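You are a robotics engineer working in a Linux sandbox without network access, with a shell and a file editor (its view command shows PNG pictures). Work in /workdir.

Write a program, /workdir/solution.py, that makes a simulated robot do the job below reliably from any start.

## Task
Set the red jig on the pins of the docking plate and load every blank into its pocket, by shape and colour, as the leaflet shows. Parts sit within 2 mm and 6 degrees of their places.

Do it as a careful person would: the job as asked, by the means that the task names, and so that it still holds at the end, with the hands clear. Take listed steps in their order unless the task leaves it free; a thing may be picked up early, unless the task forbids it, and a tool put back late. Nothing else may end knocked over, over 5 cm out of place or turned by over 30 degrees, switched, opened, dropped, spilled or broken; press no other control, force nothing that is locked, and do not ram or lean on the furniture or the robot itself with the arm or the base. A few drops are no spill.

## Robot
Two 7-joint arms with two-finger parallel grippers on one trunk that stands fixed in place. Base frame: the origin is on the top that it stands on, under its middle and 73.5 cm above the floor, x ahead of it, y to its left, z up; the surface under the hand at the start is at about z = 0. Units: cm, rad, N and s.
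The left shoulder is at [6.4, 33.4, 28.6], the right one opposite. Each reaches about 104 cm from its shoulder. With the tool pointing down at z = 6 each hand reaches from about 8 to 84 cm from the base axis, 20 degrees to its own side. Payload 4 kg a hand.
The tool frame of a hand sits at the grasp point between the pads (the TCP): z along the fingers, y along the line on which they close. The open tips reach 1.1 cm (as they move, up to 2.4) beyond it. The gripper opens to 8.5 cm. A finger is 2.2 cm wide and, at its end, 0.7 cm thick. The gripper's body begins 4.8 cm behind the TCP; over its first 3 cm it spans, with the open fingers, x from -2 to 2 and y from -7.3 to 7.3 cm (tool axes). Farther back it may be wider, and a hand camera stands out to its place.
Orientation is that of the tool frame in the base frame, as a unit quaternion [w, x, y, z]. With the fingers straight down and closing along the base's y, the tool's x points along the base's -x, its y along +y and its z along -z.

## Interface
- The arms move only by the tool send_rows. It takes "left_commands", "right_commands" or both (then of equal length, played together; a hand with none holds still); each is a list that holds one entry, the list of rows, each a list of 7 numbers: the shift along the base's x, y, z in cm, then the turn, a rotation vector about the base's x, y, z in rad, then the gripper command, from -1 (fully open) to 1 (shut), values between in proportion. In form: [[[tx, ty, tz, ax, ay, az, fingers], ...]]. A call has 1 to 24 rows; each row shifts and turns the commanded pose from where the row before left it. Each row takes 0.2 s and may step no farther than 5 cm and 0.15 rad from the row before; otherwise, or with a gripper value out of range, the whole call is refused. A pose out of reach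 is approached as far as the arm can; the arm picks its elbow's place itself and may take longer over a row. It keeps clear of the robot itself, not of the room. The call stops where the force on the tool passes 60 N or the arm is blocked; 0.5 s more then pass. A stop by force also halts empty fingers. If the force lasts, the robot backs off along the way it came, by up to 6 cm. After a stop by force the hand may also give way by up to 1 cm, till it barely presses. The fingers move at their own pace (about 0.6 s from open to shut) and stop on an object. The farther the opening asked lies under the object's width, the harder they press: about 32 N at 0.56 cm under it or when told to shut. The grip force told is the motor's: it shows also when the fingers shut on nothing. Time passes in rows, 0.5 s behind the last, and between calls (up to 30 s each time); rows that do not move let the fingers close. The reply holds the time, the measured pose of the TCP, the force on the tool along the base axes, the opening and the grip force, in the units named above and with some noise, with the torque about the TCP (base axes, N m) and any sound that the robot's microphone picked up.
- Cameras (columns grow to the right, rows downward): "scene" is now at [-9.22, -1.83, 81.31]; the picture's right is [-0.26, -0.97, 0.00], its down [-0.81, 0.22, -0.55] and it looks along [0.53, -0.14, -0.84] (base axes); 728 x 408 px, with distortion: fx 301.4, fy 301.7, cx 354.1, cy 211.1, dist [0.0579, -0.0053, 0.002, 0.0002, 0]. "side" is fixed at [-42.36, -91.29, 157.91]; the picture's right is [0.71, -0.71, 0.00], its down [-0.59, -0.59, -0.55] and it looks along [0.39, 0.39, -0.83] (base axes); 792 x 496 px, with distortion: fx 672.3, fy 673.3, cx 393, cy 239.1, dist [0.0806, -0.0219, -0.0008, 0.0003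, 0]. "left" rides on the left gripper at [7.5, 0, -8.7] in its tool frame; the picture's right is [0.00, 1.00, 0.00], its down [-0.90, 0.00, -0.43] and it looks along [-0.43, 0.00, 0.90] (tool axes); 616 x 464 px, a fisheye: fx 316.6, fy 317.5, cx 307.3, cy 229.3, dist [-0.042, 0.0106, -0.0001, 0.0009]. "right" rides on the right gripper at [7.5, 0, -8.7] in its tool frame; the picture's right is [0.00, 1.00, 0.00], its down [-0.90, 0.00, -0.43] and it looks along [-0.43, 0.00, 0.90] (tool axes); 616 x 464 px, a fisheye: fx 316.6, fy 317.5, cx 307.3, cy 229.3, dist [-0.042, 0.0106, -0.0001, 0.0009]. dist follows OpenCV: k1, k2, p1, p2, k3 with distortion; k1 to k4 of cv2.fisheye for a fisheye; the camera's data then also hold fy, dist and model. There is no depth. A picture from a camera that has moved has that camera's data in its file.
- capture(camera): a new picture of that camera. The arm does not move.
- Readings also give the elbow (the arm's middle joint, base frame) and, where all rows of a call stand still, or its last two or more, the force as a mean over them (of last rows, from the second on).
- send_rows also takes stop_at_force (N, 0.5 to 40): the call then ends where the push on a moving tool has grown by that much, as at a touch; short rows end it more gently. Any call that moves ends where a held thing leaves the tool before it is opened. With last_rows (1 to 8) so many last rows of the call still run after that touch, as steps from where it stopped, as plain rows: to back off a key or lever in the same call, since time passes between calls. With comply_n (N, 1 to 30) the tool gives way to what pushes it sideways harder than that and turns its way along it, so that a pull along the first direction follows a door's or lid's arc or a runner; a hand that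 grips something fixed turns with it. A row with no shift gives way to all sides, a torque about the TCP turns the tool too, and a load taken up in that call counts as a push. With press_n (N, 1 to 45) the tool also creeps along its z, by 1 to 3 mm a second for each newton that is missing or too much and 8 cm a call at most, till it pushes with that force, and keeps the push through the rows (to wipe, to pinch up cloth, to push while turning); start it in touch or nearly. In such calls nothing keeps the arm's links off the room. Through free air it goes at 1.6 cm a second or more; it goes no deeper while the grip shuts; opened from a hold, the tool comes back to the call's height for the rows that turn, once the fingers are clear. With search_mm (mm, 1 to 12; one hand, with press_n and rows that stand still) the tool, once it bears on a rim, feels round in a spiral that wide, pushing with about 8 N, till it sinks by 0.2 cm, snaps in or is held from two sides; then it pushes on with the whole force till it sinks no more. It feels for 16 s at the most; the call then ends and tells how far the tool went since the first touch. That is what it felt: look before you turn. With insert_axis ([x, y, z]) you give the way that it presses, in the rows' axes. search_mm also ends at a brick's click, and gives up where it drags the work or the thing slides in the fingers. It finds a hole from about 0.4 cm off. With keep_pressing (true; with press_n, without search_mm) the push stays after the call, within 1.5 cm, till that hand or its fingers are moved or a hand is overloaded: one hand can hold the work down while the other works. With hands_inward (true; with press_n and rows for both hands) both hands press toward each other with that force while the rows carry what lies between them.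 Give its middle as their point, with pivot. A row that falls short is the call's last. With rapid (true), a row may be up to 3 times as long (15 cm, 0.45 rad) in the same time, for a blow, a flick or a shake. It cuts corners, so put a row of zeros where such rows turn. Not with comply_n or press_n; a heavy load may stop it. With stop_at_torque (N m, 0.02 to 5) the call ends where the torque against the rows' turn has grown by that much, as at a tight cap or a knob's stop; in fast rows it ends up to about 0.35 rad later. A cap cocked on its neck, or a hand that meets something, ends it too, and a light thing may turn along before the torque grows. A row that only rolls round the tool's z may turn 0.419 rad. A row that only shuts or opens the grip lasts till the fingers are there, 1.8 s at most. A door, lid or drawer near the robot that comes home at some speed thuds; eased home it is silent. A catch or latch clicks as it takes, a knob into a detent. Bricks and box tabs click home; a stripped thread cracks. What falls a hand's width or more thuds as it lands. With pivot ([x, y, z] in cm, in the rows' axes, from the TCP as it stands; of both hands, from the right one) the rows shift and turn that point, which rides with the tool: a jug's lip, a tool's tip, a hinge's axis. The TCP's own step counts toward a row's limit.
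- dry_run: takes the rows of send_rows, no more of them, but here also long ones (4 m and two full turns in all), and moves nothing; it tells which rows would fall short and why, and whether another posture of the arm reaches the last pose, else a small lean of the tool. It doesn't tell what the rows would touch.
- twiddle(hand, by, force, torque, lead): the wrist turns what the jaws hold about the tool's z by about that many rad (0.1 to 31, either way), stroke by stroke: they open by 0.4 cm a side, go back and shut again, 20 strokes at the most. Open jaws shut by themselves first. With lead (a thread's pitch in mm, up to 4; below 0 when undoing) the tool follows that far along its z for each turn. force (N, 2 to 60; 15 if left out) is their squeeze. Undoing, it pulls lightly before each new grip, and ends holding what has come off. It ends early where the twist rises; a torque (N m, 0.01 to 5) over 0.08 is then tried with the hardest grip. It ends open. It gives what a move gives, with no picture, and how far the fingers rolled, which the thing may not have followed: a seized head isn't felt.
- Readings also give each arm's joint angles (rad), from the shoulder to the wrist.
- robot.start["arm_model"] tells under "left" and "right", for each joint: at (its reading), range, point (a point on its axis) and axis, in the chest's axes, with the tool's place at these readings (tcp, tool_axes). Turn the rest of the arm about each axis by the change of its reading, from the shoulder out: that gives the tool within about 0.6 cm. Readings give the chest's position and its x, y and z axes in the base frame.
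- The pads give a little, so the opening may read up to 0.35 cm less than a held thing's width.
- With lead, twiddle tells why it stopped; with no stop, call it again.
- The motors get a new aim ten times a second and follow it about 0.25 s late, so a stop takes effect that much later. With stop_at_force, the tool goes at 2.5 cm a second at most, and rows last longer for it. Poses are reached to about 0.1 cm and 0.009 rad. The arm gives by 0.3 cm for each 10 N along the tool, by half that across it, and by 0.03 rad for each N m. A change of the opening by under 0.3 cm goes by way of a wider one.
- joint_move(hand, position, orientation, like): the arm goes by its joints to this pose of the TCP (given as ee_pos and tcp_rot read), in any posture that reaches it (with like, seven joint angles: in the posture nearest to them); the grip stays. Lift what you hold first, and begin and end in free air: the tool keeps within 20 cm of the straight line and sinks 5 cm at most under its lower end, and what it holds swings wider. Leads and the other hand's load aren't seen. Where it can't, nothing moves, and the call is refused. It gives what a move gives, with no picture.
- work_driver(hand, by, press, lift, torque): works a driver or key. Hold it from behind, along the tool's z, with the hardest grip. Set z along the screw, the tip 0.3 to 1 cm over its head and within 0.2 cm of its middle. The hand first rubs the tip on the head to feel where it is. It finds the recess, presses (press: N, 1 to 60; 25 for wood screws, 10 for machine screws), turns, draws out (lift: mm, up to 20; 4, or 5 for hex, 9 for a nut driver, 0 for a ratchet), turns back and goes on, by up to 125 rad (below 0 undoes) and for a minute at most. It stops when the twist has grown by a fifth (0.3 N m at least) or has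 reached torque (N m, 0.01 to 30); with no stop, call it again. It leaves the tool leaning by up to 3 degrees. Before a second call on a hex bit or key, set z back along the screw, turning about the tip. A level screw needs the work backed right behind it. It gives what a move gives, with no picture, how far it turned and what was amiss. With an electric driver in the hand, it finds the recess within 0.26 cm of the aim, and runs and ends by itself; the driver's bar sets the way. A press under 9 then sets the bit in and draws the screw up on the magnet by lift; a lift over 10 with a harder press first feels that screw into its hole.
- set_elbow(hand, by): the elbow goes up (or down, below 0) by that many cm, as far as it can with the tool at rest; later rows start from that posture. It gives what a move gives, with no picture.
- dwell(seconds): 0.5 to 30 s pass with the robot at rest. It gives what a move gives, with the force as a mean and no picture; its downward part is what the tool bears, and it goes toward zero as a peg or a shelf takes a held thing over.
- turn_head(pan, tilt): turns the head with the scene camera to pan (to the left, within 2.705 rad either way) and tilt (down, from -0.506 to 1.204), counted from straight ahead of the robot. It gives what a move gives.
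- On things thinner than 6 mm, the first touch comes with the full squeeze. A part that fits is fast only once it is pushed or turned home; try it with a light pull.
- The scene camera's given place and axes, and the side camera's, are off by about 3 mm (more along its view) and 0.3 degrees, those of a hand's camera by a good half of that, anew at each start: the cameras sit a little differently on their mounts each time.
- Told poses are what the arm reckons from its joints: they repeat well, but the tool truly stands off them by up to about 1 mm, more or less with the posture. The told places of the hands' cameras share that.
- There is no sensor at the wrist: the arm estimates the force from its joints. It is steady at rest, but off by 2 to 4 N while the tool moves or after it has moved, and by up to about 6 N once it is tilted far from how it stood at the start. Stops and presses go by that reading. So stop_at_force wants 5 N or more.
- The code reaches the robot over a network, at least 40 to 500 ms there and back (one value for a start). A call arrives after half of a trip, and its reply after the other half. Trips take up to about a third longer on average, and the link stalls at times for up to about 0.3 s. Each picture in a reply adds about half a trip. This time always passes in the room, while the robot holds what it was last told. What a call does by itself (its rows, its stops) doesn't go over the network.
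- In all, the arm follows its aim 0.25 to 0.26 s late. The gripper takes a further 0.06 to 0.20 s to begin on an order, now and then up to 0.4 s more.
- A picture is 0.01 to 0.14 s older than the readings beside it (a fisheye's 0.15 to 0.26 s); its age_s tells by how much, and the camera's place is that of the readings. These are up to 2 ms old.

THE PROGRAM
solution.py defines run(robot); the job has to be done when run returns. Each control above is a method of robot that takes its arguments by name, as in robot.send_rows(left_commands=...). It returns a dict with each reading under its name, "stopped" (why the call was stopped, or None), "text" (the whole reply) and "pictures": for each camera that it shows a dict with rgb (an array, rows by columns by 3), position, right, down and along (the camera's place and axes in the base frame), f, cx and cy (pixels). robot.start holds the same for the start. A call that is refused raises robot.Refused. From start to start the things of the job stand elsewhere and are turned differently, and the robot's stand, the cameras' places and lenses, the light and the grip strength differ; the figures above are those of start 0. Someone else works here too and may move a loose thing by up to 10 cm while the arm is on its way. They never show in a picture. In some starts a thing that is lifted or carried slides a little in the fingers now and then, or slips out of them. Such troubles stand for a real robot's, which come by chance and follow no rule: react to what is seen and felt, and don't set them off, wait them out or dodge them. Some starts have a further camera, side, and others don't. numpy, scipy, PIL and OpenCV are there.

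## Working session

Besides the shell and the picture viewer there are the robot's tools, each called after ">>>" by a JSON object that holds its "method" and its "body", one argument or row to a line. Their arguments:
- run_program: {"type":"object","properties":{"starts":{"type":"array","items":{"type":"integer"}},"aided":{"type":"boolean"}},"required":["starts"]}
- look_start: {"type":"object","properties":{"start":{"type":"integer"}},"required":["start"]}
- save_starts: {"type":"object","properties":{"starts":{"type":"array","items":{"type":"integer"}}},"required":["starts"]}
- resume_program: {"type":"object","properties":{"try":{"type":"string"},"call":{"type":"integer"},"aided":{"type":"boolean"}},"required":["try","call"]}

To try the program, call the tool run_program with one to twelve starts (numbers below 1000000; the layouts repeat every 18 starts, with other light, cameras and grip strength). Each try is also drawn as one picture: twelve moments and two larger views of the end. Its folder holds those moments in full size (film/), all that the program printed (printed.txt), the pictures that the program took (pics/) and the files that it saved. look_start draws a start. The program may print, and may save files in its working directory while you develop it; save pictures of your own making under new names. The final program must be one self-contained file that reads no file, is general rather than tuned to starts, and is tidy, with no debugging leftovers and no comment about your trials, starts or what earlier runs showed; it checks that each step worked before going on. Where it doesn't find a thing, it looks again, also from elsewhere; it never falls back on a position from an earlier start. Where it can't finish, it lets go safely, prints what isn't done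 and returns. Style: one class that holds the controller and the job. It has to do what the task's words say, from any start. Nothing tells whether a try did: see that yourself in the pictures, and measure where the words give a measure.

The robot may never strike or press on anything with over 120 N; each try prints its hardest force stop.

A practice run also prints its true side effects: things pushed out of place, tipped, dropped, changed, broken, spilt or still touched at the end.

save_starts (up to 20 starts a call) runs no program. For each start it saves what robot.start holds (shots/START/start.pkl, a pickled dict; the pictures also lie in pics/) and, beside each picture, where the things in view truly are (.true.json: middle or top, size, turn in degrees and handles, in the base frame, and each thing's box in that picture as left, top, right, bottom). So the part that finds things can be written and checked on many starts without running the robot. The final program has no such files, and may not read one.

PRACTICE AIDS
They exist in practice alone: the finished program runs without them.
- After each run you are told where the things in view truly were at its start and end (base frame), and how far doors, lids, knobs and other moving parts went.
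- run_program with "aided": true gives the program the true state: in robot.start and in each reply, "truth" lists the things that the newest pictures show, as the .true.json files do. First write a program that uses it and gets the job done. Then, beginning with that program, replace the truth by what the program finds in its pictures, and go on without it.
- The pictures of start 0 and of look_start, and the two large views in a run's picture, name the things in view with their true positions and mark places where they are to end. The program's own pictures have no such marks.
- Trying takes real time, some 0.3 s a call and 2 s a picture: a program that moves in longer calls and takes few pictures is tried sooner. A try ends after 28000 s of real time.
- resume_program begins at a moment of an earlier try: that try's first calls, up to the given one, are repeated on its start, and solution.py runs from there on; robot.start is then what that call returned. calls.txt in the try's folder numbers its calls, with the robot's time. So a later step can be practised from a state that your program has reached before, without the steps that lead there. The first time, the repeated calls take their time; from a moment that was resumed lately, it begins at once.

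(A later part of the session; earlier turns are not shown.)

```bash
cd /workdir && sed -n 420,900p src/e_job.py
```

```text
                better = [blank for blank in [*found, *lower] if blank.pixel < 1.3 * pixel
                          and blank.score > SURE and np.linalg.norm(blank.pose[:2] - spot[:2]) < 0.8]
                found += better[:1] or [identify_blank(view, spot)]
        kept = sorted((blank for blank in found if blank.score > LIKELY), key=lambda blank: -blank.score)
        for blank in lower:
            plain = (pixel_size(view, blank.pose[:3]) < 0.09 and self.in_the_open(view, blank.pose[:3])
                     and in_sight(view, placed(regular(8, 2.2), blank.pose)).all())
            if not plain and all(blank is not other for other in expected):
                kept.append(blank)
        self.loose = []
        for blank in kept:
            if all(np.linalg.norm(blank.pose[:2] - other.pose[:2]) > 2.2 for other in self.loose):
                self.loose.append(blank)
        self.loose += upper

    def surplus(self):
        """A blank, seen only from afar, of a kind of which more are listed than the leaflet shows; or None."""
        listed = [blank.kind for blank in [*self.loose, *self.seated.values()]]
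        return min((blank for blank in self.loose if blank.pixel > 0.08 and blank.score > 0
                    and listed.count(blank.kind) > sum(pocket[0] == blank.kind for pocket in POCKETS)),
                   key=lambda blank: blank.score, default=None)

    def survey(self):
        """Look closely at a blank that may be mistaken, or else over the next part of the bench."""
        spots = placed(list(product(np.arange(-44, 50, 22), np.arange(-26, 25, 22))), self.plate) * [1, 1, 0]
        spots = [spot for spot in spots
                 if sheet_gap(self.leaflet, spot) > 2 and polygon_gap(PLATE, seen_from(self.plate, spot)) > 0]
        spots.sort(key=lambda spot: np.linalg.norm(seen_from(self.plate, spot)[:2] - (30, -2)))
        rounds, index = divmod(self.surveys, len(spots))
        spot, distance, doubtful = spots[index], 19 - 5 * (rounds % 2), self.surplus()
        if doubtful:
            spot, distance, doubtful.score = doubtful.pose[:3], 7, 0.0
        else:
            self.surveys += 1
        for hand in sorted(SHOULDERS, key=lambda hand: abs(SHOULDERS[hand][1] - spot[1] + 25)):
            x, y = SHOULDERS[hand][:2] - spot[:2]
            goals = self.views_of(hand, spot, distance, np.arctan2(y, x) + 2.1 * rounds)
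            if goals:
                self.use(hand)
                if self.travel(goals):
                    self.note_blanks(self.capture(), [doubtful] if doubtful else [])
                    return

    def strike_off(self, blank):
        """Give up the pose of a fallen blank; if it was seen for sure, it has to be traced anew."""
        self.loose = [other for other in self.loose if other is not blank]
        self.astray = blank if blank.score >= SURE else None

    def observe(self, thing):
        """Look at a thing from just before the grip; gives it as it lies now, or None if it isn't there."""
        view = self.capture()
        if thing.kind == "jig":
            pose = self.sight_jig(view, thing.pose)
            if pose is None:
                return self.refind_jig()
            thing.pose = pose
            return thing
        if perched(thing):
            fit = fit_edges([view], blank_edges(SHAPES[thing.kind]), thing.pose,
                            [0.15, 0.15, 0.15, 0.05, 0, 0], (7, 4, 2))
            if fit.share < 0.35:
                self.strike_off(thing)
                raise RuntimeError(f"the {thing.kind} blank isn't where it fell")
            thing.pose = fit.pose
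            return thing
        self.note_blanks(view, [thing])
        return next((blank for blank in self.loose if blank.kind == thing.kind
                     and np.linalg.norm(blank.pose[:2] - thing.pose[:2]) < 2), None)

    def load_pose(self):
        return combined(self.pose(), inverse(self.load.hold))

    def target_of(self, index):
        """Where the jig (no index) or a pocket's blank has to be."""
        return raised(self.plate, JIG_HEIGHT) if index is None else pocket_pose(index, self.jig.pose)

    def sits_in_pocket(self, index, views):
        """Whether the views show a blank lying flat and square in its pocket; several also tell its height."""
        kind, several = POCKETS[index][0], len(views) > 1
        target = pocket_pose(index, self.docked_jig(views, [body_of(kind, self.target_of(index))]))
        shape, views = SHAPES[kind], [without(view, [body_of("jig", self.jig.pose)]) for view in views]
        freedom = [0.1, 0.1, 0.2 * several, 0.03 * (shape is not ROUND), 0.1 * several, 0.1 * several]
        fit = fit_edges(views, outline(shape.outline, 0.2), target, freedom, (4, 3, 2), silhouette=several)
        x, y, z = (fit.pose - target)[:3]
        if fit.share < (0.5 if kind == "black" else 0.7) or np.median(doubts_in(views, kind, target)) > 0.7:
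            return False
        return np.hypot(x, y) < 0.23 and -0.33 < z < 0.18 and apart(fit.pose, target)[1] < 0.14

    def find_astray(self):
        """Find a thing that has left the hand, wherever and however it lies."""
        kind, near = self.astray.kind, self.astray.pose
        if kind == "jig":
            self.jig.pose = pose_of(*near[:2], JIG_HEIGHT + 1.5, near[3])
            self.rise(8)
            pose = self.sight_jig(self.look_at(self.jig.pose[:3], 14), self.jig.pose)
            if pose is None:
                self.refind_jig()
            else:
                self.jig.pose = pose
        else:
            self.rise(max(9 - self.pose()[2], 0))
            self.set_fingers(FULL_OPENING)
            views = self.look_round(np.array([*near[:2], 2.0]), (10, 10, 10))
            for index, pocket in enumerate(POCKETS):
                empty = pocket[0] == kind and index not in self.seated
                if empty and apart(self.target_of(index), near)[0] < 13 and self.sits_in_pocket(index, views):
                    self.seated[index] = SimpleNamespace(kind=kind, pose=self.target_of(index))
                    self.astray = None
                    return
            screens = [self.leaflet_corners(), body_of("jig", self.jig.pose)]
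            blank = trace_blank([without(view, screens) for view in views], kind, near, self.solids())
            self.loose += [blank] if blank else []
            for view in views:
                self.note_blanks(view)
        self.astray = None

    # ---- handling

    def take(self, kind, target):
        """Find a thing of this kind, or else what lies in the way of its grip; look closely, grip it and lift it."""
        if self.readings[self.hand + "_joint angles"][5] < -0.3:  # the wrist has flipped over
            self.park()
        self.setbacks = dict.fromkeys(SHOULDERS, 0.0)
        seen = next((blank for blank in self.loose if blank.kind == kind and perched(blank)), None)
        looks = surveys = 0
        while looks < LOOKS and surveys < SURVEYS:
            things = [self.jig] if kind == "jig" else [blank for blank in self.loose if blank.kind == kind]
            groups = [[seen] if seen else [], things, *([blank] for blank in self.neighbours(things))]
            plan = next(filter(None, (self.choose(group, kind, target) for group in groups)), None)
            if plan is None and kind == "jig":
                break
            if plan is None:
                seen, surveys = self.survey(), surveys + 1
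            elif plan.thing is seen and self.close_to(plan.look):
                return self.grip(plan)
            else:
                self.openings[self.hand] = plan.opening
                self.follow(plan.approach)
                seen, looks = self.observe(plan.thing), looks + 1
        raise LookupError(f"no {kind} piece that a hand can take was found")

    def grip(self, plan):
        """Grip a thing and carry it along the plan's path."""
        self.openings[self.hand] = plan.opening
        over = combined(plan.pick, pose_of(0, 0, 2.8 if plan.kind == "jig" else 1.8))
        gripped = self.move(over, plan.pick, stride=0.5, stop_at_force=10)
        if gripped:
            self.set_fingers(0.0)
            gripped = self.width() > 2.3 if plan.place is None else abs(self.width() - plan.width) < 0.25
        if not gripped:
            self.misses.append(plan.pick)
            self.set_fingers(plan.opening)
            self.move(plan.look, stride=1.5)
            if plan.kind != "jig" and perched(plan.thing):
                self.strike_off(plan.thing)
            raise RuntimeError(f"the grip on the {plan.kind} piece missed")
        self.loose = [blank for blank in self.loose if blank is not plan.thing]
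        miss = combined(inverse(plan.pick), self.pose()) * [1, 0, 1, 0, 0, 1]  # the fingers square up the rest
        self.load = changed(plan, hold=combined(plan.hold, miss), width=round(self.width(), 1))
        self.follow(plan.carry)

    def carry(self, place):
        """Bring the load over a place; tells whether there was a way."""
        for path in islice(self.laden_routes(self.pose(), raised(place, LIFT), self.load), 3):
            if self.in_reach([*path, place]):
                self.follow(path)
                return True
        return False

    def lower(self, place, over):
        """Lower the load straight down from a height till it bears on something; tells how high it stopped."""
        self.move(raised(place, over), raised(place, -0.4), stride=0.3, stop_at_force=8)
        return self.pose()[2] - place[2]

    def feel_for_hole(self):
        """Search round with the load on the rim; tells the hand's height.

        The last push ends in a stop by force, at which the arm gives up any side load that is left.
        """
        self.send(self.rest(2), press_n=10, search_mm=4, insert_axis=[0, 0, -1])
        self.move(raised(self.pose(), -1.0), stride=0.2, stop_at_force=5)
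        return self.pose()[2]

    def release(self):
        load, self.load = self.load, None
        self.set_fingers(load.width + TIGHT_PLAY)
        back = pose_of(0, 0, STANDOFF + 2 * (load.kind == "jig"))
        self.move(raised(self.pose(), 1.5), combined(self.pose(), back), stride=1.5, rest=2)

    def resting_places(self, target):
        """Poses for the load on the free table; first those from which a new grip brings it to its target easily."""
        load, here = self.load, self.load_pose()
        if load.kind == "jig":
            yield resting(load.thing.pose, (JIG_HEIGHT,), 0.3)
            return
        spots = placed(list(product(np.arange(-40, 50, 3), np.arange(-24, 13, 3))), self.plate) * [1, 1, 0]
        patches = spots[:, None] + level_grid(np.array([0, 0, 0.4]), 3, 1.5).reshape(-1, 3)
        spots = spots[self.gaps(patches, self.solids()).min(axis=1) > 0.95]
        poses = np.array([pose_of(x, y, BLANK_HEIGHT, here[3] + turn)
                          for x, y, _ in spots for turn in np.arange(-PI, PI, PI / 4)])
        places = combined(poses, lowering_hold(load.hold))
        costs = 0.1 * np.linalg.norm(poses[:, :2] - here[:2], axis=1) + 0.5 * np.abs(poses[:, 3] - here[3])
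        costs += 0.05 * np.linalg.norm(poses[:, :2] - target[:2], axis=1)
        for blank in self.loose:
            costs += 2 * np.maximum(ROOM + 1 - np.linalg.norm(poses[:, :2] - blank.pose[:2], axis=1), 0)
        costs += strain(self.hand, places, raised(places, LIFT))
        best = np.argsort(costs)[:300]
        best = best[np.isfinite(costs[best] + self.crowding(places[best], hand_points(load.width, GRIP_PLAY)))]
        put_off = []
        for pose in poses[best[::3]]:
            plans = self.plans(SimpleNamespace(kind=load.kind, pose=pose), target)
            cost = min((plan.cost for plan in plans if plan.place is not None), default=np.inf)
            if cost < 4.5:
                yield pose
            else:
                put_off.append((cost, pose))
        yield from (pose for _, pose in sorted(put_off, key=lambda pair: pair[0]))

    def set_down(self, target):
        """Put the load on a free spot of the table, to be gripped anew."""
        kind, hold = self.load.kind, self.load.hold
        for pose in islice(self.resting_places(target), 20):
            place = combined(pose, lowering_hold(hold))
            if self.carry(place):
                if self.lower(raised(place, -0.5), 1.5) < 1.5 or kind == "jig":
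                    thing = SimpleNamespace(kind=kind, pose=self.load_pose(), pixel=0.0, score=SURE)
                    if abs(hold[5]) > 2:  # now on its side, where a look hardly tells its top from its foot
                        self.loose.append(thing)
                    else:
                        self.astray = thing
                    return self.release()
                self.rise(LIFT)
        raise RuntimeError(f"there is no free spot for the {kind} piece")

    def aim(self, index):
        """Look at the load and at where it has to go; gives the hand's pose that seats it."""
        view, load, pose = self.capture(), self.load, self.load_pose()
        if load.kind == "jig":
            fit = self.fit_jig([view], pose, [0.5, 0.5, 0.3, 0.03, 0.02, 0.08], (16, 10, 6, 3, 2, 2))
            if fit.share < 0.5:
                raise RuntimeError("the jig in the hand can't be made out")
            load.hold = combined(inverse(fit.pose), self.pose())
            return combined(self.target_of(None), load.hold)
        jig = self.docked_jig([view], [body_of(load.kind, pose)])
        fit = fit_held_blank(view, load.kind, pose, self.pose())
        if fit.share < 0.4:
            raise RuntimeError(f"the {load.kind} blank has slid in the fingers")
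        return combined(pocket_pose(index, jig), combined(inverse(fit.pose), self.pose()))

    def put(self, index):
        """Push the load home from over its place, feeling for the hole if it stops on the rim."""
        depth = PIN_HEIGHT if index is None else POCKET_DEPTH
        for _ in range(2):
            place = self.aim(index)
            height = self.lower(place, depth + 0.35)
            if 0.25 < height < depth + 0.4:
                height = self.feel_for_hole() - place[2]
            if height < 0.33:
                return self.release()
            self.move(raised(self.pose(), 1.0), raised(place, LIFT), stride=1.0, rest=2)
        raise RuntimeError(f"the {self.load.kind} piece doesn't go home")

    # ---- the job

    def check_placed(self, index):
        """Check by a picture that what was just let go sits in its place."""
        target = self.target_of(index)
        if index is None:
            self.jig.pose = target
            pose = self.sight_jig(self.capture(), target)
            distance, angle = (np.inf, 0) if pose is None else apart(pose, target)
            self.docked = distance < 0.35 and angle < 0.025
            self.astray = None if self.docked else self.jig
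        elif self.sits_in_pocket(index, [self.capture()]):
            self.seated[index] = SimpleNamespace(kind=POCKETS[index][0], pose=target)
        else:
            self.astray = SimpleNamespace(kind=POCKETS[index][0], pose=target)
        if self.astray:
            raise RuntimeError(f"the {self.astray.kind} piece doesn't seem to sit right")

    def done(self, index):
        return self.docked if index is None else index in self.seated

    def bring(self, index):
        """Bring the jig (no index) or a pocket's blank to its place, recovering from what goes wrong."""
        kind, plate_searched = "jig" if index is None else POCKETS[index][0], False
        for _ in range(ATTEMPTS):
            try:
                if self.load:
                    self.set_down(self.target_of(index))
                if self.astray:
                    self.find_astray()
                if self.done(index):
                    return
                self.take(kind, self.target_of(index))
                if self.load.place is not None:
                    self.put(index)
                    self.check_placed(index)
            except (RuntimeError, self.robot.Refused) as trouble:
                print(f"Trying again: {trouble}.")
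            except LookupError as trouble:
                if plate_searched:
                    print(f"Giving this up for now: {trouble}.")
                    return
                self.astray, plate_searched = SimpleNamespace(kind=kind, pose=self.plate), True

    def inspect(self):
        """Look at the loaded jig from three sides; what doesn't sit right counts as astray again."""
        self.openings[self.hand] = FULL_OPENING
        views = self.look_round(self.jig.pose[:3], (13, 13, 13))
        for index in list(self.seated):
            if not self.sits_in_pocket(index, views):
                print(f"The {POCKETS[index][0]} blank of pocket {index + 1} doesn't seem to sit right.")
                self.astray = self.seated.pop(index)
                self.find_astray()

    def finish(self):
        """Let go safely, take the hand clear and tell what isn't done."""
        try:
            if self.load:
                self.lower(raised(self.pose(), -8), 8)
                self.release()
            if self.plate is not None:
                self.park()
        except (RuntimeError, self.robot.Refused) as trouble:
            print(f"While taking the hand clear: {trouble}.")
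        undone = [] if self.docked else ["the jig isn't on its pins"]
        undone += [f"pocket {index + 1} lacks its {pocket[0]} blank"
                   for index, pocket in enumerate(POCKETS) if not self.done(index)]
        print("Not done: " + "; ".join(undone) + "." if undone else "The jig is docked and loaded.")

    def run(self):
        try:
            self.find_jig(self.find_fixtures())
            self.use("left")
            self.measure_plate()
            self.bring(None)
            for _ in range(3 if self.docked else 0):
                for index in range(len(POCKETS)):
                    self.bring(index)
                if not self.load:
                    self.inspect()
                if len(self.seated) == len(POCKETS):
                    break
        except Exception as trouble:  # whatever ends the job, the hand has to let go safely
            print(f"Stopping: {trouble!r}.")
        self.finish()


def run(robot):
    JigLoader(robot).run()
```

```bash
cd /workdir && grep -n "missed\|DROP\|ASTRAY\|^PLAN\|^SEAT.*True\|Giving" runs/040_start7008/log.txt | cut -c1-260 | head -120
```

```text
16:PLAN None
17:PLAN ('jig', 'left', 1.0, 1.8, 2.4, array([37.83, 37.35,  1.48, -1.81,  0.  ,  0.  ]), array([35.98,  6.08,  2.28,  1.57,  0.  ,  0.  ]), '')
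20:PLAN ('jig', 'left', -1.6, 1.8, 2.4, array([37.81, 37.33,  1.48, -1.81,  0.  ,  0.  ]), array([35.98,  6.08,  2.28,  1.57,  0.  ,  0.  ]), '')
32:PLAN None
33:PLAN None
48:PLAN None
49:PLAN ('white', 'right', 0.7, 2.6, 1.2, array([ 34.61, -28.49,   0.7 ,  -1.5 ,   0.  ,   0.  ]), array([44.22, 14.75,  1.9 , -1.57,  0.  ,  0.  ]), '')
53:PLAN ('white', 'right', -2.3, 2.6, 1.2, array([ 34.59, -28.55,   0.7 ,  -1.53,   0.  ,   0.  ]), array([44.22, 14.75,  1.9 , -1.57,  0.  ,  0.  ]), '')
58:Trying again: the grip on the white piece missed.
59:PLAN None
60:PLAN ('white', 'right', -1.5, 2.6, 1.2, array([ 34.59, -28.55,   0.95,  -1.53,   0.  ,   0.  ]), array([44.12, 14.72,  2.15, -1.57,  0.  ,  0.  ]), '')
64:PLAN None
65:PLAN ('white', 'right', 1.2, 2.6, 1.2, array([ 34.21, -21.86,   0.7 ,  -1.76,   0.  ,   0.  ]), array([44.12, 14.72,  1.9 ,  1.57,  0.  ,  0.  ]), '')
69:PLAN ('white', 'right', -1.5, 2.6, 1.2, array([ 34.21, -21.85,   0.7 ,  -1.77,   0.  ,   0.  ]), array([44.12, 14.72,  1.9 ,  1.57,  0.  ,  0.  ]), '')
83:SEAT 0 white True 1.00 60 [ 0.01 -0.07  0.    0.    0.    0.  ] 
84:PLAN None
86:PLAN ('white', 'right', 1.0, 2.6, 1.2, array([20.03, -7.18,  0.7 ,  2.86,  0.  ,  0.  ]), array([44.11,  8.92,  1.9 , -1.57,  0.  ,  0.  ]), '')
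90:PLAN ('white', 'right', -1.9, 2.6, 1.2, array([20.  , -7.23,  0.7 ,  2.87,  0.  ,  0.  ]), array([44.11,  8.92,  1.9 , -1.57,  0.  ,  0.  ]), '')
101:SEAT 1 white True 1.00 60 [-0.06  0.1   0.    0.    0.    0.  ] 
102:PLAN None
104:PLAN ('white', 'right', 0.1, 2.6, 1.2, array([ 47.36, -38.06,   0.7 ,  -2.34,   0.  ,   0.  ]), array([44.1 ,  3.12,  1.9 , -1.57,  0.  ,  0.  ]), '')
108:PLAN ('white', 'right', -2.5, 2.6, 1.2, array([ 47.35, -38.2 ,   0.7 ,  -2.34,   0.  ,   0.  ]), array([44.1 ,  3.12,  1.9 , -1.57,  0.  ,  0.  ]), '')
111:DROP white 4 18
126:ASTRAY [('white', array([ 47.39, -30.27,   1.4 ,   1.25,   0.  ,   0.  ]), np.float64(0.88), '')] [35.91  6.03  1.8   4.71  0.    0.  ]
127:PLAN None
129:PLAN ('white', 'right', 0.2, 2.6, 1.2, array([ 47.39, -30.27,   0.7 ,   1.25,   0.  ,   0.  ]), array([44.1 ,  3.12,  1.9 ,  1.57,  0.  ,  0.  ]), '')
133:PLAN ('white', 'right', -2.4, 2.6, 1.2, array([ 47.35, -30.27,   0.7 ,   1.25,   0.  ,   0.  ]), array([44.1 ,  3.12,  1.9 ,  1.57,  0.  ,  0.  ]), '')
137:Trying again: the grip on the white piece missed.
138:PLAN None
139:PLAN ('white', 'right', -1.7, 2.6, 1.2, array([ 47.35, -30.27,   0.95,   1.25,   0.  ,   0.  ]), array([44.1 ,  3.12,  2.15,  1.57,  0.  ,  0.  ]), '')
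143:PLAN ('white', 'right', -1.7, 2.6, 1.2, array([ 47.35, -30.32,   0.95,   1.26,   0.  ,   0.  ]), array([44.1 ,  3.12,  2.15,  1.57,  0.  ,  0.  ]), '')
147:Trying again: the grip on the white piece missed.
148:PLAN None
149:PLAN ('white', 'right', -1.3, 2.6, 1.2, array([ 47.27, -30.56,   0.88,   1.26,   0.  ,   0.17]), array([44.1 ,  2.87,  2.08,  1.57,  0.  ,  0.17]), '')
154:PLAN ('white', 'right', -1.4, 2.6, 1.2, array([ 47.28, -30.54,   0.88,   1.24,   0.  ,   0.17]), array([44.1 ,  2.87,  2.08,  1.57,  0.  ,  0.17]), '')
158:Trying again: the grip on the white piece missed.
159:PLAN None
160:PLAN ('white', 'right', -0.7, 2.6, 1.2, array([ 47.28, -30.54,   1.13,   1.24,   0.  ,   0.17]), array([44.1 ,  2.87,  2.33,  1.57,  0.  ,  0.17]), '')
164:PLAN ('white', 'right', -0.7, 2.6, 1.2, array([ 47.28, -30.54,   1.13,   1.25,   0.  ,   0.17]), array([44.1 ,  2.87,  2.33,  1.57,  0.  ,  0.17]), '')
169:Trying again: the grip on the white piece missed.
170:PLAN None
171:PLAN ('white', 'right', 0.1, 2.6, 1.2, array([ 47.21, -30.76,   1.07,   1.25,   0.  ,   0.35]), array([44.1 ,  2.63,  2.27,  1.57,  0.  ,  0.35]), '')
175:PLAN ('white', 'right', 0.0, 2.6, 1.2, array([ 47.11, -30.74,   1.07,   1.27,   0.  ,   0.35]), array([44.1 ,  2.63,  2.27,  1.57,  0.  ,  0.35]), '')
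179:Trying again: the grip on the white piece missed.
180:PLAN None
181:PLAN ('white', 'right', 0.7, 2.6, 1.2, array([ 47.11, -30.74,   1.32,   1.27,   0.  ,   0.35]), array([44.1 ,  2.63,  2.52,  1.57,  0.  ,  0.35]), '')
185:PLAN ('white', 'right', 0.7, 2.6, 1.2, array([ 47.14, -30.73,   1.32,   1.27,   0.  ,   0.35]), array([44.1 ,  2.63,  2.52,  1.57,  0.  ,  0.35]), '')
190:Trying again: the grip on the white piece missed.
191:PLAN None
192:PLAN ('white', 'right', 1.0, 2.6, 1.2, array([ 41.5 , -28.96,   0.7 ,   1.78,   0.  ,   0.  ]), array([44.1 ,  3.12,  1.9 , -1.57,  0.  ,  0.  ]), '')
196:PLAN ('white', 'right', -1.8, 2.6, 1.2, array([ 41.42, -29.01,   0.7 ,   1.77,   0.  ,   0.  ]), array([44.1 ,  3.12,  1.9 , -1.57,  0.  ,  0.  ]), '')
200:Trying again: the grip on the white piece missed.
201:PLAN None
202:PLAN ('white', 'right', -1.1, 2.6, 1.2, array([ 41.42, -29.01,   0.95,   1.77,   0.  ,   0.  ]), array([44.1 , -2.68,  2.15, -1.57,  0.  ,  0.  ]), '')
206:PLAN ('white', 'right', -1.1, 2.6, 1.2, array([ 41.41, -28.99,   0.95,   1.78,   0.  ,   0.  ]), array([44.1 , -2.68,  2.15, -1.57,  0.  ,  0.  ]), '')
211:Trying again: the grip on the white piece missed.
212:PLAN None
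213:PLAN ('white', 'right', -0.3, 2.6, 1.2, array([ 41.46, -29.23,   0.88,   1.78,   0.  ,   0.17]), array([44.1 , -2.43,  2.08, -1.57, -0.  ,  0.17]), '')
217:PLAN ('white', 'right', 0.5, 2.6, 1.2, array([ 42.44, -28.99,   1.13,   1.85,   0.  ,   0.17]), array([44.1 , -2.43,  2.33, -1.57, -0.  ,  0.17]), '')
222:Trying again: the grip on the white piece missed.
223:PLAN None
224:PLAN ('white', 'right', 0.7, 2.6, 1.2, array([ 42.44, -28.99,   0.88,   1.85,   0.  ,   0.17]), array([44.1 , -2.43,  2.08, -1.57, -0.  ,  0.17]), '')
228:PLAN ('white', 'right', 1.3, 2.6, 1.2, array([ 43.09, -28.82,   0.88,   1.85,   0.  ,   0.17]), array([44.1 , -2.43,  2.08, -1.57, -0.  ,  0.17]), '')
232:Trying again: the grip on the white piece missed.
233:PLAN None
234:PLAN ('white', 'right', 1.5, 2.6, 1.2, array([ 43.02, -28.57,   0.95,   1.85,   0.  ,   0.  ]), array([44.1 , -2.68,  2.15, -1.57,  0.  ,  0.  ]), '')
238:PLAN ('white', 'right', 1.3, 2.6, 1.2, array([ 42.97, -28.59,   0.95,   1.84,   0.  ,   0.  ]), array([44.1 , -2.68,  2.15, -1.57,  0.  ,  0.  ]), '')
243:Trying again: the grip on the white piece missed.
244:PLAN None
245:PLAN ('white', 'right', 2.3, 2.6, 1.2, array([ 42.9 , -28.35,   0.88,   1.84,   0.  ,  -0.17]), array([44.1 , -2.93,  2.08, -1.57,  0.  , -0.17]), '')
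249:PLAN ('white', 'right', 3.2, 2.6, 1.2, array([ 43.87, -28.01,   1.13,   1.82,   0.  ,  -0.17]), array([44.1 , -2.93,  2.33, -1.57,  0.  , -0.17]), '')
254:Trying again: the grip on the white piece missed.
255:PLAN None
256:PLAN ('white', 'right', 4.2, 2.6, 1.2, array([ 43.81, -27.78,   1.07,   1.82,   0.  ,  -0.35]), array([44.1 , -3.17,  2.27, -1.57,  0.  , -0.35]), '')
260:PLAN ('white', 'right', 9.4, 3.8, 1.2, array([ 43.48, -28.28,   1.21,  -2.88,   0.  ,  -0.35]), array([44.58, -2.68,  2.41, -0.  ,  0.  , -0.35]), '')
265:PLAN ('white', 'right', 6.6, 3.8, 1.2, array([ 43.53, -28.34,   1.21,  -2.86,   0.  ,  -0.35]), array([44.58, -2.68,  2.41, -0.  ,  0.  , -0.35]), '')
268:DROP white 19 24
286:ASTRAY [('white', array([ 40.69, -10.49,   1.4 ,   0.27,   0.  ,   0.  ]), np.float64(0.92), '')] [35.91  6.03  1.8   4.71  0.    0.  ]
287:PLAN None
288:PLAN ('white', 'right', 1.8, 2.6, 1.2, array([ 40.69, -10.49,   0.95,  -2.87,   0.  ,   0.  ]), array([44.1 , -2.68,  2.15, -1.57,  0.  ,  0.  ]), '')
292:PLAN ('white', 'right', -1.1, 2.6, 1.2, array([ 40.7 , -10.49,   0.95,  -2.87,   0.  ,   0.  ]), array([44.1 , -2.68,  2.15, -1.57,  0.  ,  0.  ]), '')
303:SEAT 3 white True 1.00 60 [-0.03  0.04  0.    0.01  0.    0.  ] 
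304:PLAN None
305:PLAN ('blue', 'right', 0.2, 2.8, 1.2, array([ 44.45, -10.4 ,   0.68,  -1.44,   0.  ,   0.  ]), array([39.52, 14.72,  1.88, -0.52,  0.  ,  0.  ]), '')
309:PLAN ('blue', 'right', -2.4, 2.8, 1.2, array([ 44.43, -10.39,   0.68,  -1.45,   0.  ,   0.  ]), array([39.52, 14.72,  1.88, -0.52,  0.  ,  0.  ]), '')
312:DROP blue 8 15
329:ASTRAY [('blue', array([42.06,  1.81,  3.2 ,  0.04,  0.  ,  0.  ]), np.float64(0.87), '')] [35.91  6.03  1.8   4.71  0.    0.  ]
330:PLAN ('blue', 'right', 0.1, 2.8, 1.2, array([42.06,  1.81,  2.48,  2.14,  0.  ,  0.  ]), array([39.52, 14.72,  1.88,  2.62,  0.  ,  0.  ]), '')
333:PLAN ('blue', 'right', -2.4, 2.8, 1.2, array([42.01,  1.8 ,  2.47,  2.15,  0.  ,  0.  ]), array([39.52, 14.72,  1.88,  2.62,  0.  ,  0.  ]), '')
336:DROP blue 2 9
353:ASTRAY [('blue', array([41.87,  3.04,  3.2 ,  0.06,  0.  ,  0.  ]), np.float64(0.89), '')] [35.91  6.03  1.8   4.71  0.    0.  ]
355:PLAN ('blue', 'right', 0.2, 2.8, 1.2, array([41.87,  3.04,  2.48, -0.99,  0.  ,  0.  ]), array([39.52, 14.72,  1.88, -0.52,  0.  ,  0.  ]), '')
358:PLAN ('blue', 'right', -2.4, 2.8, 1.2, array([41.9 ,  3.04,  2.47, -0.99,  0.  ,  0.  ]), array([39.52, 14.72,  1.88, -0.52,  0.  ,  0.  ]), '')
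371:SEAT 4 blue True 0.96 46 [-0.01  0.05  0.    0.01  0.    0.  ] 
372:PLAN None
373:PLAN ('yellow', 'right', 0.6, 2.8, 1.2, array([ 37.08, -34.23,   0.68,  -2.7 ,   0.  ,   0.  ]), array([39.51,  8.92,  1.88, -2.62,  0.  ,  0.  ]), '')
377:PLAN ('yellow', 'right', -2.2, 2.8, 1.2, array([ 37.1 , -34.2 ,   0.68,  -2.7 ,   0.  ,   0.  ]), array([39.51,  8.92,  1.88, -2.62,  0.  ,  0.  ]), '')
390:SEAT 5 yellow True 0.98 47 [-0.03 -0.    0.   -0.01  0.    0.  ] 
391:PLAN None
392:PLAN ('yellow', 'right', 1.7, 2.8, 1.2, array([32.13, -9.83,  0.93, -1.3 ,  0.  ,  0.  ]), array([39.5 ,  3.12,  2.13, -0.52,  0.  ,  0.  ]), '')
396:PLAN ('yellow', 'right', -1.2, 2.8, 1.2, array([32.11, -9.74,  0.93, -1.3 ,  0.  ,  0.  ]), array([39.5 ,  3.12,  2.13, -0.52,  0.  ,  0.  ]), '')
409:SEAT 6 yellow True 0.85 41 [ 0.01 -0.01  0.    0.01  0.    0.  ] 
410:PLAN None
411:PLAN ('blue', 'right', 0.6, 2.8, 1.2, array([ 46.64, -27.29,   0.68,  -1.32,   0.  ,   0.  ]), array([39.5 , -2.68,  1.88, -2.62,  0.  ,  0.  ]), '')
415:PLAN ('blue', 'right', -1.9, 2.8, 1.2, array([ 46.66, -27.2 ,   0.68,  -1.3 ,   0.  ,   0.  ]), array([39.5 , -2.68,  1.88, -2.62,  0.  ,  0.  ]), '')
418:DROP blue 6 14
434:ASTRAY [('blue', array([ 43.34, -16.22,   1.4 ,   0.29,   0.  ,   0.  ]), np.float64(0.93), '')] [35.91  6.03  1.8   4.71  0.    0.  ]
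435:PLAN None
436:PLAN ('blue', 'right', 0.5, 2.8, 1.2, array([ 43.34, -16.22,   0.68,   2.38,   0.  ,   0.  ]), array([39.5 , -2.68,  1.88, -2.62,  0.  ,  0.  ]), '')
440:PLAN ('blue', 'right', -2.2, 2.8, 1.2, array([ 43.3 , -16.3 ,   0.68,   2.39,   0.  ,   0.  ]), array([39.5 , -2.68,  1.88, -2.62,  0.  ,  0.  ]), '')
451:SEAT 7 blue True 0.94 45 [ 0.03 -0.    0.    0.02  0.    0.  ] 
452:PLAN None
453:PLAN ('gold', 'right', 0.1, 2.8, 1.2, array([18.41,  0.12,  0.68, -2.09,  0.  ,  0.  ]), array([32.32, 14.73,  1.88, -2.1 ,  0.  ,  0.  ]), '')
457:PLAN ('gold', 'right', -2.4, 2.8, 1.2, array([18.5 ,  0.15,  0.68, -2.09,  0.  ,  0.  ]), array([32.32, 14.73,  1.88, -2.1 ,  0.  ,  0.  ]), '')
476:ASTRAY [('gold', array([28.03, 10.53,  3.2 ,  0.  ,  0.  ,  0.  ]), np.float64(0.86), '')] [35.91  6.03  1.8   4.71  0.    0.  ]
477:PLAN ('gold', 'right', 0.1, 2.8, 1.2, array([28.03, 10.53,  2.48, -0.  ,  0.  ,  0.  ]), array([32.32, 14.73,  1.88, -0.  ,  0.  ,  0.  ]), '')
481:PLAN ('gold', 'right', -2.5, 2.8, 1.2, array([28.01, 10.56,  2.44, -0.  ,  0.  ,  0.  ]), array([32.32, 14.73,  1.88, -0.  ,  0.  ,  0.  ]), '')
492:SEAT 8 gold True 1.00 48 [-0.04 -0.03  0.    0.    0.    0.  ] 
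493:PLAN None
494:PLAN ('black', 'right', 2.6, 2.8, 1.2, array([ 28.95, -32.99,   0.87,  -1.05,   0.  ,   0.17]), array([32.06,  8.93,  2.07, -0.  ,  0.  ,  0.17]), '')
```

```bash
cd /workdir && grep -n "missed\|DROP\|^SEAT.*True\|Giving\|Trying" runs/040_start7010/log.txt | cut -c1-160 | head -90
```

```text
62:DROP white 5 23
65:Trying again: the white piece slipped out of the fingers.
124:SEAT 0 white True 0.93 56 [ 0.   -0.02  0.   -0.01  0.    0.  ] 
143:SEAT 1 white True 0.97 58 [0.02 0.   0.   0.01 0.   0.  ] 
161:SEAT 2 white True 1.00 60 [-0.03  0.07  0.    0.01  0.    0.  ] 
178:SEAT 3 white True 1.00 60 [0.01 0.01 0.   0.   0.   0.  ] 
187:DROP blue 7 20
190:Trying again: the blue piece slipped out of the fingers.
217:DROP blue 4 15
220:Trying again: the blue piece slipped out of the fingers.
251:SEAT 4 blue True 0.94 45 [ 0.02  0.01  0.   -0.01  0.    0.  ] 
261:DROP yellow 14 22
264:Trying again: the yellow piece slipped out of the fingers.
289:DROP yellow 13 24
292:Trying again: the yellow piece slipped out of the fingers.
341:DROP yellow 6 17
344:Trying again: the yellow piece slipped out of the fingers.
369:Trying again: the grip on the yellow piece missed.
380:Trying again: the grip on the yellow piece missed.
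397:SEAT 5 yellow True 1.00 48 [0.01 0.02 0.   0.   0.   0.  ] 
411:DROP yellow 5 14
414:Trying again: the yellow piece slipped out of the fingers.
446:SEAT 6 yellow True 0.88 42 [ 0.   -0.03  0.    0.01  0.    0.  ] 
455:DROP blue 9 21
458:Trying again: the blue piece slipped out of the fingers.
489:SEAT 7 blue True 0.94 45 [ 0.04 -0.    0.   -0.    0.    0.  ] 
506:SEAT 8 gold True 1.00 48 [0.01 0.07 0.   0.   0.   0.  ] 
515:DROP black 6 15
518:Trying again: the black piece slipped out of the fingers.
634:SEAT 9 black True 0.75 36 [-0.03 -0.01  0.    0.    0.    0.  ] 
651:SEAT 10 gold True 0.88 42 [-0.05 -0.03  0.    0.    0.    0.  ] 
660:DROP black 4 12
663:Trying again: the black piece slipped out of the fingers.
685:DROP black 4 10
688:Trying again: the black piece slipped out of the fingers.
719:SEAT 11 black True 0.77 37 [-0.02 -0.06  0.    0.    0.    0.  ] 
736:SEAT 12 beech True 1.00 55 [-0.   -0.    0.    0.01  0.    0.  ] 
746:DROP beech 6 16
749:Trying again: the beech piece slipped out of the fingers.
780:SEAT 13 beech True 1.00 55 [-0.02 -0.06  0.   -0.    0.    0.  ] 
816:DROP beech 9 15
819:Trying again: the beech piece slipped out of the fingers.
848:SEAT 14 beech True 1.00 55 [0.   0.04 0.   0.   0.   0.  ] 
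856:SEAT 0 white True 1.00 139 [-0.   -0.02  0.01 -0.01  0.01 -0.01] 
857:SEAT 1 white True 0.99 151 [ 0.02 -0.01 -0.04 -0.    0.01  0.  ] 
858:SEAT 2 white True 0.98 135 [ 0.03 -0.03 -0.05  0.    0.   -0.02] 
859:SEAT 3 white True 1.00 138 [ 0.01 -0.   -0.02 -0.    0.01  0.01] 
860:SEAT 4 blue True 0.95 106 [ 0.03 -0.   -0.02 -0.    0.01  0.01] 
861:SEAT 5 yellow True 0.99 103 [ 0.03  0.   -0.06  0.    0.01 -0.02] 
862:SEAT 6 yellow True 0.96 108 [ 0.05 -0.03  0.01 -0.   -0.03  0.02] 
863:SEAT 7 blue True 0.96 107 [-0.   -0.03 -0.04 -0.01 -0.02  0.  ] 
864:SEAT 8 gold True 0.98 96 [ 0.01 -0.03 -0.08  0.    0.01  0.07] 
865:SEAT 9 black True 0.81 87 [ 0.01  0.01 -0.08  0.    0.03  0.01] 
866:SEAT 10 gold True 0.94 90 [ 0.03 -0.02 -0.06  0.   -0.01  0.03] 
867:SEAT 11 black True 0.93 84 [-0.01 -0.01 -0.08  0.    0.03 -0.02] 
868:SEAT 12 beech True 1.00 102 [ 0.04 -0.02  0.02 -0.    0.02 -0.  ] 
869:SEAT 13 beech True 1.00 123 [-0.01 -0.06  0.02  0.   -0.    0.01] 
870:SEAT 14 beech True 1.00 102 [ 0.01  0.03  0.01 -0.    0.    0.01] 
```

```bash
cd /workdir && sed -n 49,82p runs/040_start7008/log.txt | cut -c1-330; echo ......; sed -n 129,172p runs/040_start7008/log.txt | cut -c1-330
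```

```text
PLAN ('white', 'right', 0.7, 2.6, 1.2, array([ 34.61, -28.49,   0.7 ,  -1.5 ,   0.  ,   0.  ]), array([44.22, 14.75,  1.9 , -1.57,  0.  ,  0.  ]), '')
  [49] t97/195 take/follow/move/send  r 12 [ 34.536 -28.517   5.06   -1.509  -0.005   0.006] w 3.84 F [-1.2, 1.1, 1.5] q [-0.   0.4 -0.2  2.3  0.2  0.4  1.3]  
  [50] capture right bring2/bring/take/observe/capture
MAP white(34,-22)0.93 beech(41,-23)0.86 white(35,-29)0.85 gold(27,-28)0.82 blue(45,-29)0.81 beech(29,-19)0.77 yellow(37,-34)0.67 black(29,-33)0.54 gold(18,0)0.93 yellow(32,-10)0.85 white(20,-7)0.85 black(6,-19)0.83 white(47,-38)0.82 blue(44,-10)0.81
PLAN ('white', 'right', -2.3, 2.6, 1.2, array([ 34.59, -28.55,   0.7 ,  -1.53,   0.  ,   0.  ]), array([44.22, 14.75,  1.9 , -1.57,  0.  ,  0.  ]), '')
  [52] t102/208 take/grip/move/send  r 11 [ 34.66  -28.537   0.67   -1.523  -0.     -0.003] w 3.84 F [-1.7, 0.0, 1.5] q [ 0.1  0.6 -0.1  2.4  0.3  0.2  1.2]  
  [53] t103/209 take/grip/set_fingers/send  r 2 [ 34.65  -28.537   0.67   -1.523  -0.     -0.003] w 0.0 F [-2.1, 0.8, 0.4] q [ 0.1  0.5 -0.1  2.4  0.3  0.2  1.2]  
  [54] t104/211 take/grip/set_fingers/send  r 2 [ 34.62  -28.537   0.71   -1.523  -0.     -0.003] w 3.8 F [-2.9, -0.6, 0.5] q [ 0.1  0.5 -0.1  2.4  0.3  0.2  1.2]  
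  [55] t106/214 take/grip/move/send  r 3 [ 34.657 -28.583   5.11   -1.523   0.003  -0.006] w 3.8 F [-2.3, 1.7, -0.8] q [ 0.   0.4 -0.2  2.3  0.2  0.4  1.2]  
Trying again: the grip on the white piece missed.
PLAN None
PLAN ('white', 'right', -1.5, 2.6, 1.2, array([ 34.59, -28.55,   0.95,  -1.53,   0.  ,   0.  ]), array([44.12, 14.72,  2.15, -1.57,  0.  ,  0.  ]), '')
  [57] t109/220 take/follow/move/send  r 5 [ 34.57  -28.527   5.4    -1.531   0.      0.006] w 3.8 F [-2.3, -0.9, 0.1] q [-0.   0.4 -0.2  2.3  0.2  0.4  1.3]  
  [58] capture right bring2/bring/take/observe/capture
MAP white(34,-22)0.93 beech(41,-23)0.86 white(42,-29)0.84 gold(27,-28)0.82 blue(45,-29)0.81 beech(29,-19)0.77 yellow(37,-34)0.67 black(29,-33)0.54 gold(18,0)0.93 yellow(32,-10)0.85 white(20,-7)0.85 black(6,-19)0.83 white(47,-38)0.82 blue(44,-10)0.81
PLAN None
PLAN ('white', 'right', 1.2, 2.6, 1.2, array([ 34.21, -21.86,   0.7 ,  -1.76,   0.  ,   0.  ]), array([44.12, 14.72,  1.9 ,  1.57,  0.  ,  0.  ]), '')
  [60] t113/231 take/follow/move/send  r 6 [ 34.217 -21.851   5.12   -1.761   0.003   0.   ] w 3.8 F [-2.1, 0.0, -0.5] q [ 0.3  0.4 -0.1  2.3  0.1  0.4  0.9]  
  [61] capture right bring2/bring/take/observe/capture
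MAP white(34,-22)0.87 beech(41,-23)0.86 blue(45,-29)0.81 beech(29,-19)0.77 yellow(32,-10)0.76 white(42,-29)0.84 gold(27,-28)0.82 yellow(37,-34)0.67 black(29,-33)0.54 gold(18,0)0.93 white(20,-7)0.85 black(6,-19)0.83 white(47,-38)0.82 blue(44,-10)0.81
PLAN ('white', 'right', -1.5, 2.6, 1.2, array([ 34.21, -21.85,   0.7 ,  -1.77,   0.  ,   0.  ]), array([44.12, 14.72,  1.9 ,  1.57,  0.  ,  0.  ]), '')
  [63] t118/241 take/grip/move/send  r 11 [ 34.193 -21.849   0.71   -1.771  -0.003  -0.   ] w 3.8 F [-1.6, -0.4, 1.2] q [ 0.3  0.6 -0.1  2.3  0.2  0.3  0.8]  
  [64] t119/244 take/grip/set_fingers/send  r 2 [ 34.2   -21.85    0.71   -1.771   0.      0.   ] w 2.58 F [-1.2, -0.7, -0.1] q [ 0.3  0.6 -0.1  2.3  0.2  0.3  0.8]  
  [65] t124/255 grip/follow/move/send  r 24 [44.157 13.62   3.92   1.708 -0.003  0.   ] w 2.58 F [0.5, 0.5, -0.3] q [ 1.2  1.   0.7  1.2 -0.6  1.1 -1.9]  
  [66] t126/258 grip/follow/move/send  r 3 [44.107 14.757  4.     1.574 -0.003 -0.003] w 2.58 F [-2.5, -0.2, -1.1] q [ 1.2  1.   0.7  1.2 -0.7  1.2 -2.1]  
  [67] capture right put2/put/aim2/aim/capture
AIM 0 white jig [-0.004 -0.059 -0.007  0.001] 317 0.98 blank [-0.064 -0.137 -0.047  0.   ] 59 0.84 
  [68] t128/266 put/lower/move/send  r 10 [44.3   14.663  2.33   1.565 -0.004 -0.001] w 2.58 F [-1.9, 0.3, 0.6] q [ 1.2  1.   0.7  1.2 -0.7  1.1 -2.1] stopped in row 10 (right hand): the force on the tool changed by as much as was asked; the commanded pose now lies on the row's line, as far along as the tool got 
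LOWER 0.38 [0.05 0.06]
  [69] t146/308 put2/put/feel_for_hole/send  r 2 [44.233 14.564  1.89   1.574 -0.001 -0.018] w 2.58 F [-3.3, 12.7, 5.5] q [ 1.2  1.   0.7  1.2 -0.7  1.1 -2. ]  time_s: 145.8
  [70] t147/312 put/feel_for_hole/move/send  r 6 [44.223 14.584  1.86   1.574 -0.001 -0.018] w 2.58 F [-1.7, 1.0, 1.8] q [ 1.2  1.   0.7  1.2 -0.7  1.1 -2. ] stopped in row 4 (right hand): the force on the tool changed by as much as was asked; the commanded pose now lies on the row's line, as far along as the tool got 
  [71] t149/313 put/release/set_fingers/send  r 2 [44.223 14.584  1.85   1.574 -0.001 -0.018] w 3.31 F [-2.1, 0.1, 1.0] q [ 1.2  1.   0.7  1.2 -0.7  1.1 -2. ]  
  [72] t151/316 put/release/move/send  r 7 [44.223 14.524  6.29   1.574 -0.001 -0.018] w 3.31 F [-2.2, 1.7, 0.6] q [ 1.2  1.   0.7  1.2 -0.6  1.2 -2.1]  
  [73] capture right _run_code/bring2/bring/check_placed/capture
......
PLAN ('white', 'right', 0.2, 2.6, 1.2, array([ 47.39, -30.27,   0.7 ,   1.25,   0.  ,   0.  ]), array([44.1 ,  3.12,  1.9 ,  1.57,  0.  ,  0.  ]), '')
  [110] t228/471 take/follow/move/send  r 7 [ 47.312 -30.35    5.1     1.25   -0.002   0.004] w 3.76 F [-2.0, 1.5, 1.0] q [ 0.4  0.6  0.5  2.  -0.4  0.7 -1.6]  
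  [111] capture right bring2/bring/take/observe/capture
MAP white(47,-30)0.90 beech(41,-23)0.86 white(42,-29)0.84 gold(27,-28)0.82 black(29,-33)0.79 yellow(37,-34)0.67 blue(44,-10)0.81 beech(29,-19)0.77 yellow(32,-10)0.76 beech(23,-41)0.87 gold(18,0)0.70 black(6,-19)0.83
PLAN ('white', 'right', -2.4, 2.6, 1.2, array([ 47.35, -30.27,   0.7 ,   1.25,   0.  ,   0.  ]), array([44.1 ,  3.12,  1.9 ,  1.57,  0.  ,  0.  ]), '')
  [113] t232/481 take/grip/move/send  r 11 [ 47.413 -30.369   1.3     1.254   0.003   0.   ] w 3.76 F [-2.1, 0.3, 3.3] q [ 0.3  0.7  0.4  2.  -0.5  0.6 -1.5] stopped in row 11 (right hand): the force on the tool changed by as much as was asked; the commanded pose now lies on the row's line, as far along as the tool got 
  [114] t234/482 take/grip/set_fingers/send  r 2 [ 47.417 -30.326   1.3     1.257   0.002  -0.001] w 3.76 F [-1.5, 0.6, 3.3] q [ 0.3  0.7  0.4  2.  -0.5  0.6 -1.5]  
  [115] t235/484 take/grip/move/send  r 3 [ 47.314 -30.267   5.16    1.254  -0.001  -0.002] w 3.76 F [-2.3, -0.2, 0.8] q [ 0.4  0.6  0.5  1.9 -0.4  0.7 -1.6]  
Trying again: the grip on the white piece missed.
PLAN None
PLAN ('white', 'right', -1.7, 2.6, 1.2, array([ 47.35, -30.27,   0.95,   1.25,   0.  ,   0.  ]), array([44.1 ,  3.12,  2.15,  1.57,  0.  ,  0.  ]), '')
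  [117] t237/487 take/follow/move/send  r 5 [ 47.317 -30.286   5.3     1.254   0.002  -0.001] w 3.76 F [-2.7, 0.1, 0.1] q [ 0.4  0.6  0.5  1.9 -0.4  0.7 -1.6]  
  [118] capture right bring2/bring/take/observe/capture
MAP white(47,-30)0.87 beech(41,-23)0.86 white(42,-29)0.84 gold(27,-28)0.82 black(29,-33)0.79 yellow(37,-34)0.67 blue(44,-10)0.81 beech(29,-19)0.77 yellow(32,-10)0.76 beech(23,-41)0.87 gold(18,0)0.70 black(6,-19)0.83
PLAN ('white', 'right', -1.7, 2.6, 1.2, array([ 47.35, -30.32,   0.95,   1.26,   0.  ,   0.  ]), array([44.1 ,  3.12,  2.15,  1.57,  0.  ,  0.  ]), '')
  [120] t242/498 take/grip/move/send  r 11 [ 47.343 -30.319   1.3     1.254   0.003   0.   ] w 3.76 F [-2.8, 0.0, 0.1] q [ 0.3  0.7  0.4  2.  -0.5  0.6 -1.5] stopped in row 11 (right hand): the force on the tool changed by as much as was asked; the commanded pose now lies on the row's line, as far along as the tool got 
  [121] t243/499 take/grip/set_fingers/send  r 2 [ 47.357 -30.306   1.3     1.257   0.002  -0.001] w 3.76 F [-3.3, 0.3, 0.6] q [ 0.3  0.7  0.4  2.  -0.5  0.6 -1.5]  
  [122] t244/501 take/grip/move/send  r 3 [ 47.301 -30.347   5.39    1.257  -0.003   0.007] w 3.76 F [-1.0, 1.4, -0.3] q [ 0.4  0.6  0.5  1.9 -0.4  0.7 -1.6]  
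Trying again: the grip on the white piece missed.
PLAN None
PLAN ('white', 'right', -1.3, 2.6, 1.2, array([ 47.27, -30.56,   0.88,   1.26,   0.  ,   0.17]), array([44.1 ,  2.87,  2.08,  1.57,  0.  ,  0.17]), '')
  [124] t246/505 take/follow/move/send  r 6 [ 47.508 -29.836   5.245   1.255  -0.002   0.172] w 3.76 F [-2.2, 0.4, -0.7] q [ 0.6  0.7  0.6  1.9 -0.3  0.8 -1.8]  
  [125] capture right bring2/bring/take/observe/capture
MAP white(47,-30)0.90 white(42,-29)0.84 gold(27,-28)0.82 black(29,-33)0.79 beech(29,-19)0.77 yellow(37,-34)0.67 beech(41,-23)0.86 blue(44,-10)0.81 yellow(32,-10)0.76 beech(23,-41)0.87 gold(18,0)0.70 black(6,-19)0.83
  [126] t249/511 take/<genexpr>/choose/raise_elbow set_elbow r 0 [ 47.529 -29.83    5.174   1.255  -0.001   0.169] w 3.76 F [-2.8, -0.2, 1.9] q [ 0.3  0.6  0.2  1.9  0.1  0.7 -2.1]  
PLAN ('white', 'right', -1.4, 2.6, 1.2, array([ 47.28, -30.54,   0.88,   1.24,   0.  ,   0.17]), array([44.1 ,  2.87,  2.08,  1.57,  0.  ,  0.17]), '')
  [128] t252/515 take/grip/move/send  r 11 [ 47.395 -30.49    1.475   1.237   0.001   0.171] w 3.76 F [-2.5, 0.7, 1.2] q [ 0.3  0.7  0.2  1.9  0.   0.7 -2.1] stopped in row 11 (right hand): the force on the tool changed by as much as was asked; the commanded pose now lies on the row's line, as far along as the tool got 
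  [129] t253/518 take/grip/set_fingers/send  r 2 [ 47.258 -30.494   1.475   1.237  -0.      0.172] w 3.76 F [-2.1, 0.7, 0.8] q [ 0.3  0.7  0.2  1.9  0.   0.6 -2.1]  
  [130] t254/519 take/grip/move/send  r 3 [ 47.548 -29.774   5.215   1.237  -0.      0.172] w 3.76 F [-2.2, -1.4, -0.5] q [ 0.3  0.6  0.2  1.9  0.   0.8 -2.1]  
Trying again: the grip on the white piece missed.
PLAN None
PLAN ('white', 'right', -0.7, 2.6, 1.2, array([ 47.28, -30.54,   1.13,   1.24,   0.  ,   0.17]), array([44.1 ,  2.87,  2.33,  1.57,  0.  ,  0.17]), '')
  [132] t257/524 take/follow/move/send  r 5 [ 47.553 -29.772   5.424   1.246  -0.001   0.171] w 3.76 F [-1.6, 0.2, -0.5] q [ 0.3  0.6  0.2  1.8  0.1  0.8 -2.1]  
  [133] capture right bring2/bring/take/observe/capture
MAP white(47,-30)0.94 beech(41,-23)0.86 white(42,-29)0.84 gold(27,-28)0.82 black(29,-33)0.79 beech(29,-19)0.77 yellow(37,-34)0.67 blue(44,-10)0.81 yellow(32,-10)0.76 beech(23,-41)0.87 gold(18,0)0.70 black(6,-19)0.83
PLAN ('white', 'right', -0.7, 2.6, 1.2, array([ 47.28, -30.54,   1.13,   1.25,   0.  ,   0.17]), array([44.1 ,  2.87,  2.33,  1.57,  0.  ,  0.17]), '')
  [135] t261/532 take/grip/move/send  r 11 [ 47.375 -30.422   1.45    1.246   0.003   0.158] w 3.8 F [-1.6, 1.8, 7.4] q [ 0.3  0.7  0.2  1.9  0.   0.6 -2.1]  
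  [136] t267/541 take/grip/set_fingers/send  r 2 [ 47.433 -30.383   1.621   1.247  -0.002   0.162] w 0.0 F [-3.5, 4.1, 7.9] q [ 0.3  0.7  0.2  1.9  0.   0.6 -2.1]  
  [137] t269/545 take/grip/set_fingers/send  r 2 [ 47.397 -30.392   1.611   1.247   0.001   0.162] w 3.8 F [-2.1, 0.2, 0.6] q [ 0.3  0.7  0.2  1.9  0.   0.6 -2.1]  
  [138] t270/546 take/grip/move/send  r 3 [ 47.403 -29.98    5.084   1.246  -0.005   0.169] w 3.8 F [-0.8, -0.9, -1.6] q [ 0.3  0.6  0.2  1.9  0.   0.7 -2.1]  
Trying again: the grip on the white piece missed.
PLAN None
PLAN ('white', 'right', 0.1, 2.6, 1.2, array([ 47.21, -30.76,   1.07,   1.25,   0.  ,   0.35]), array([44.1 ,  2.63,  2.27,  1.57,  0.  ,  0.35]), '')
  [140] t273/551 take/follow/move/send  r 6 [ 47.768 -29.28    5.207   1.246  -0.      0.355] w 3.8 F [-3.0, -0.3, -0.3] q [ 0.5  0.7  0.3  1.7  0.1  0.9 -2.2]  
```

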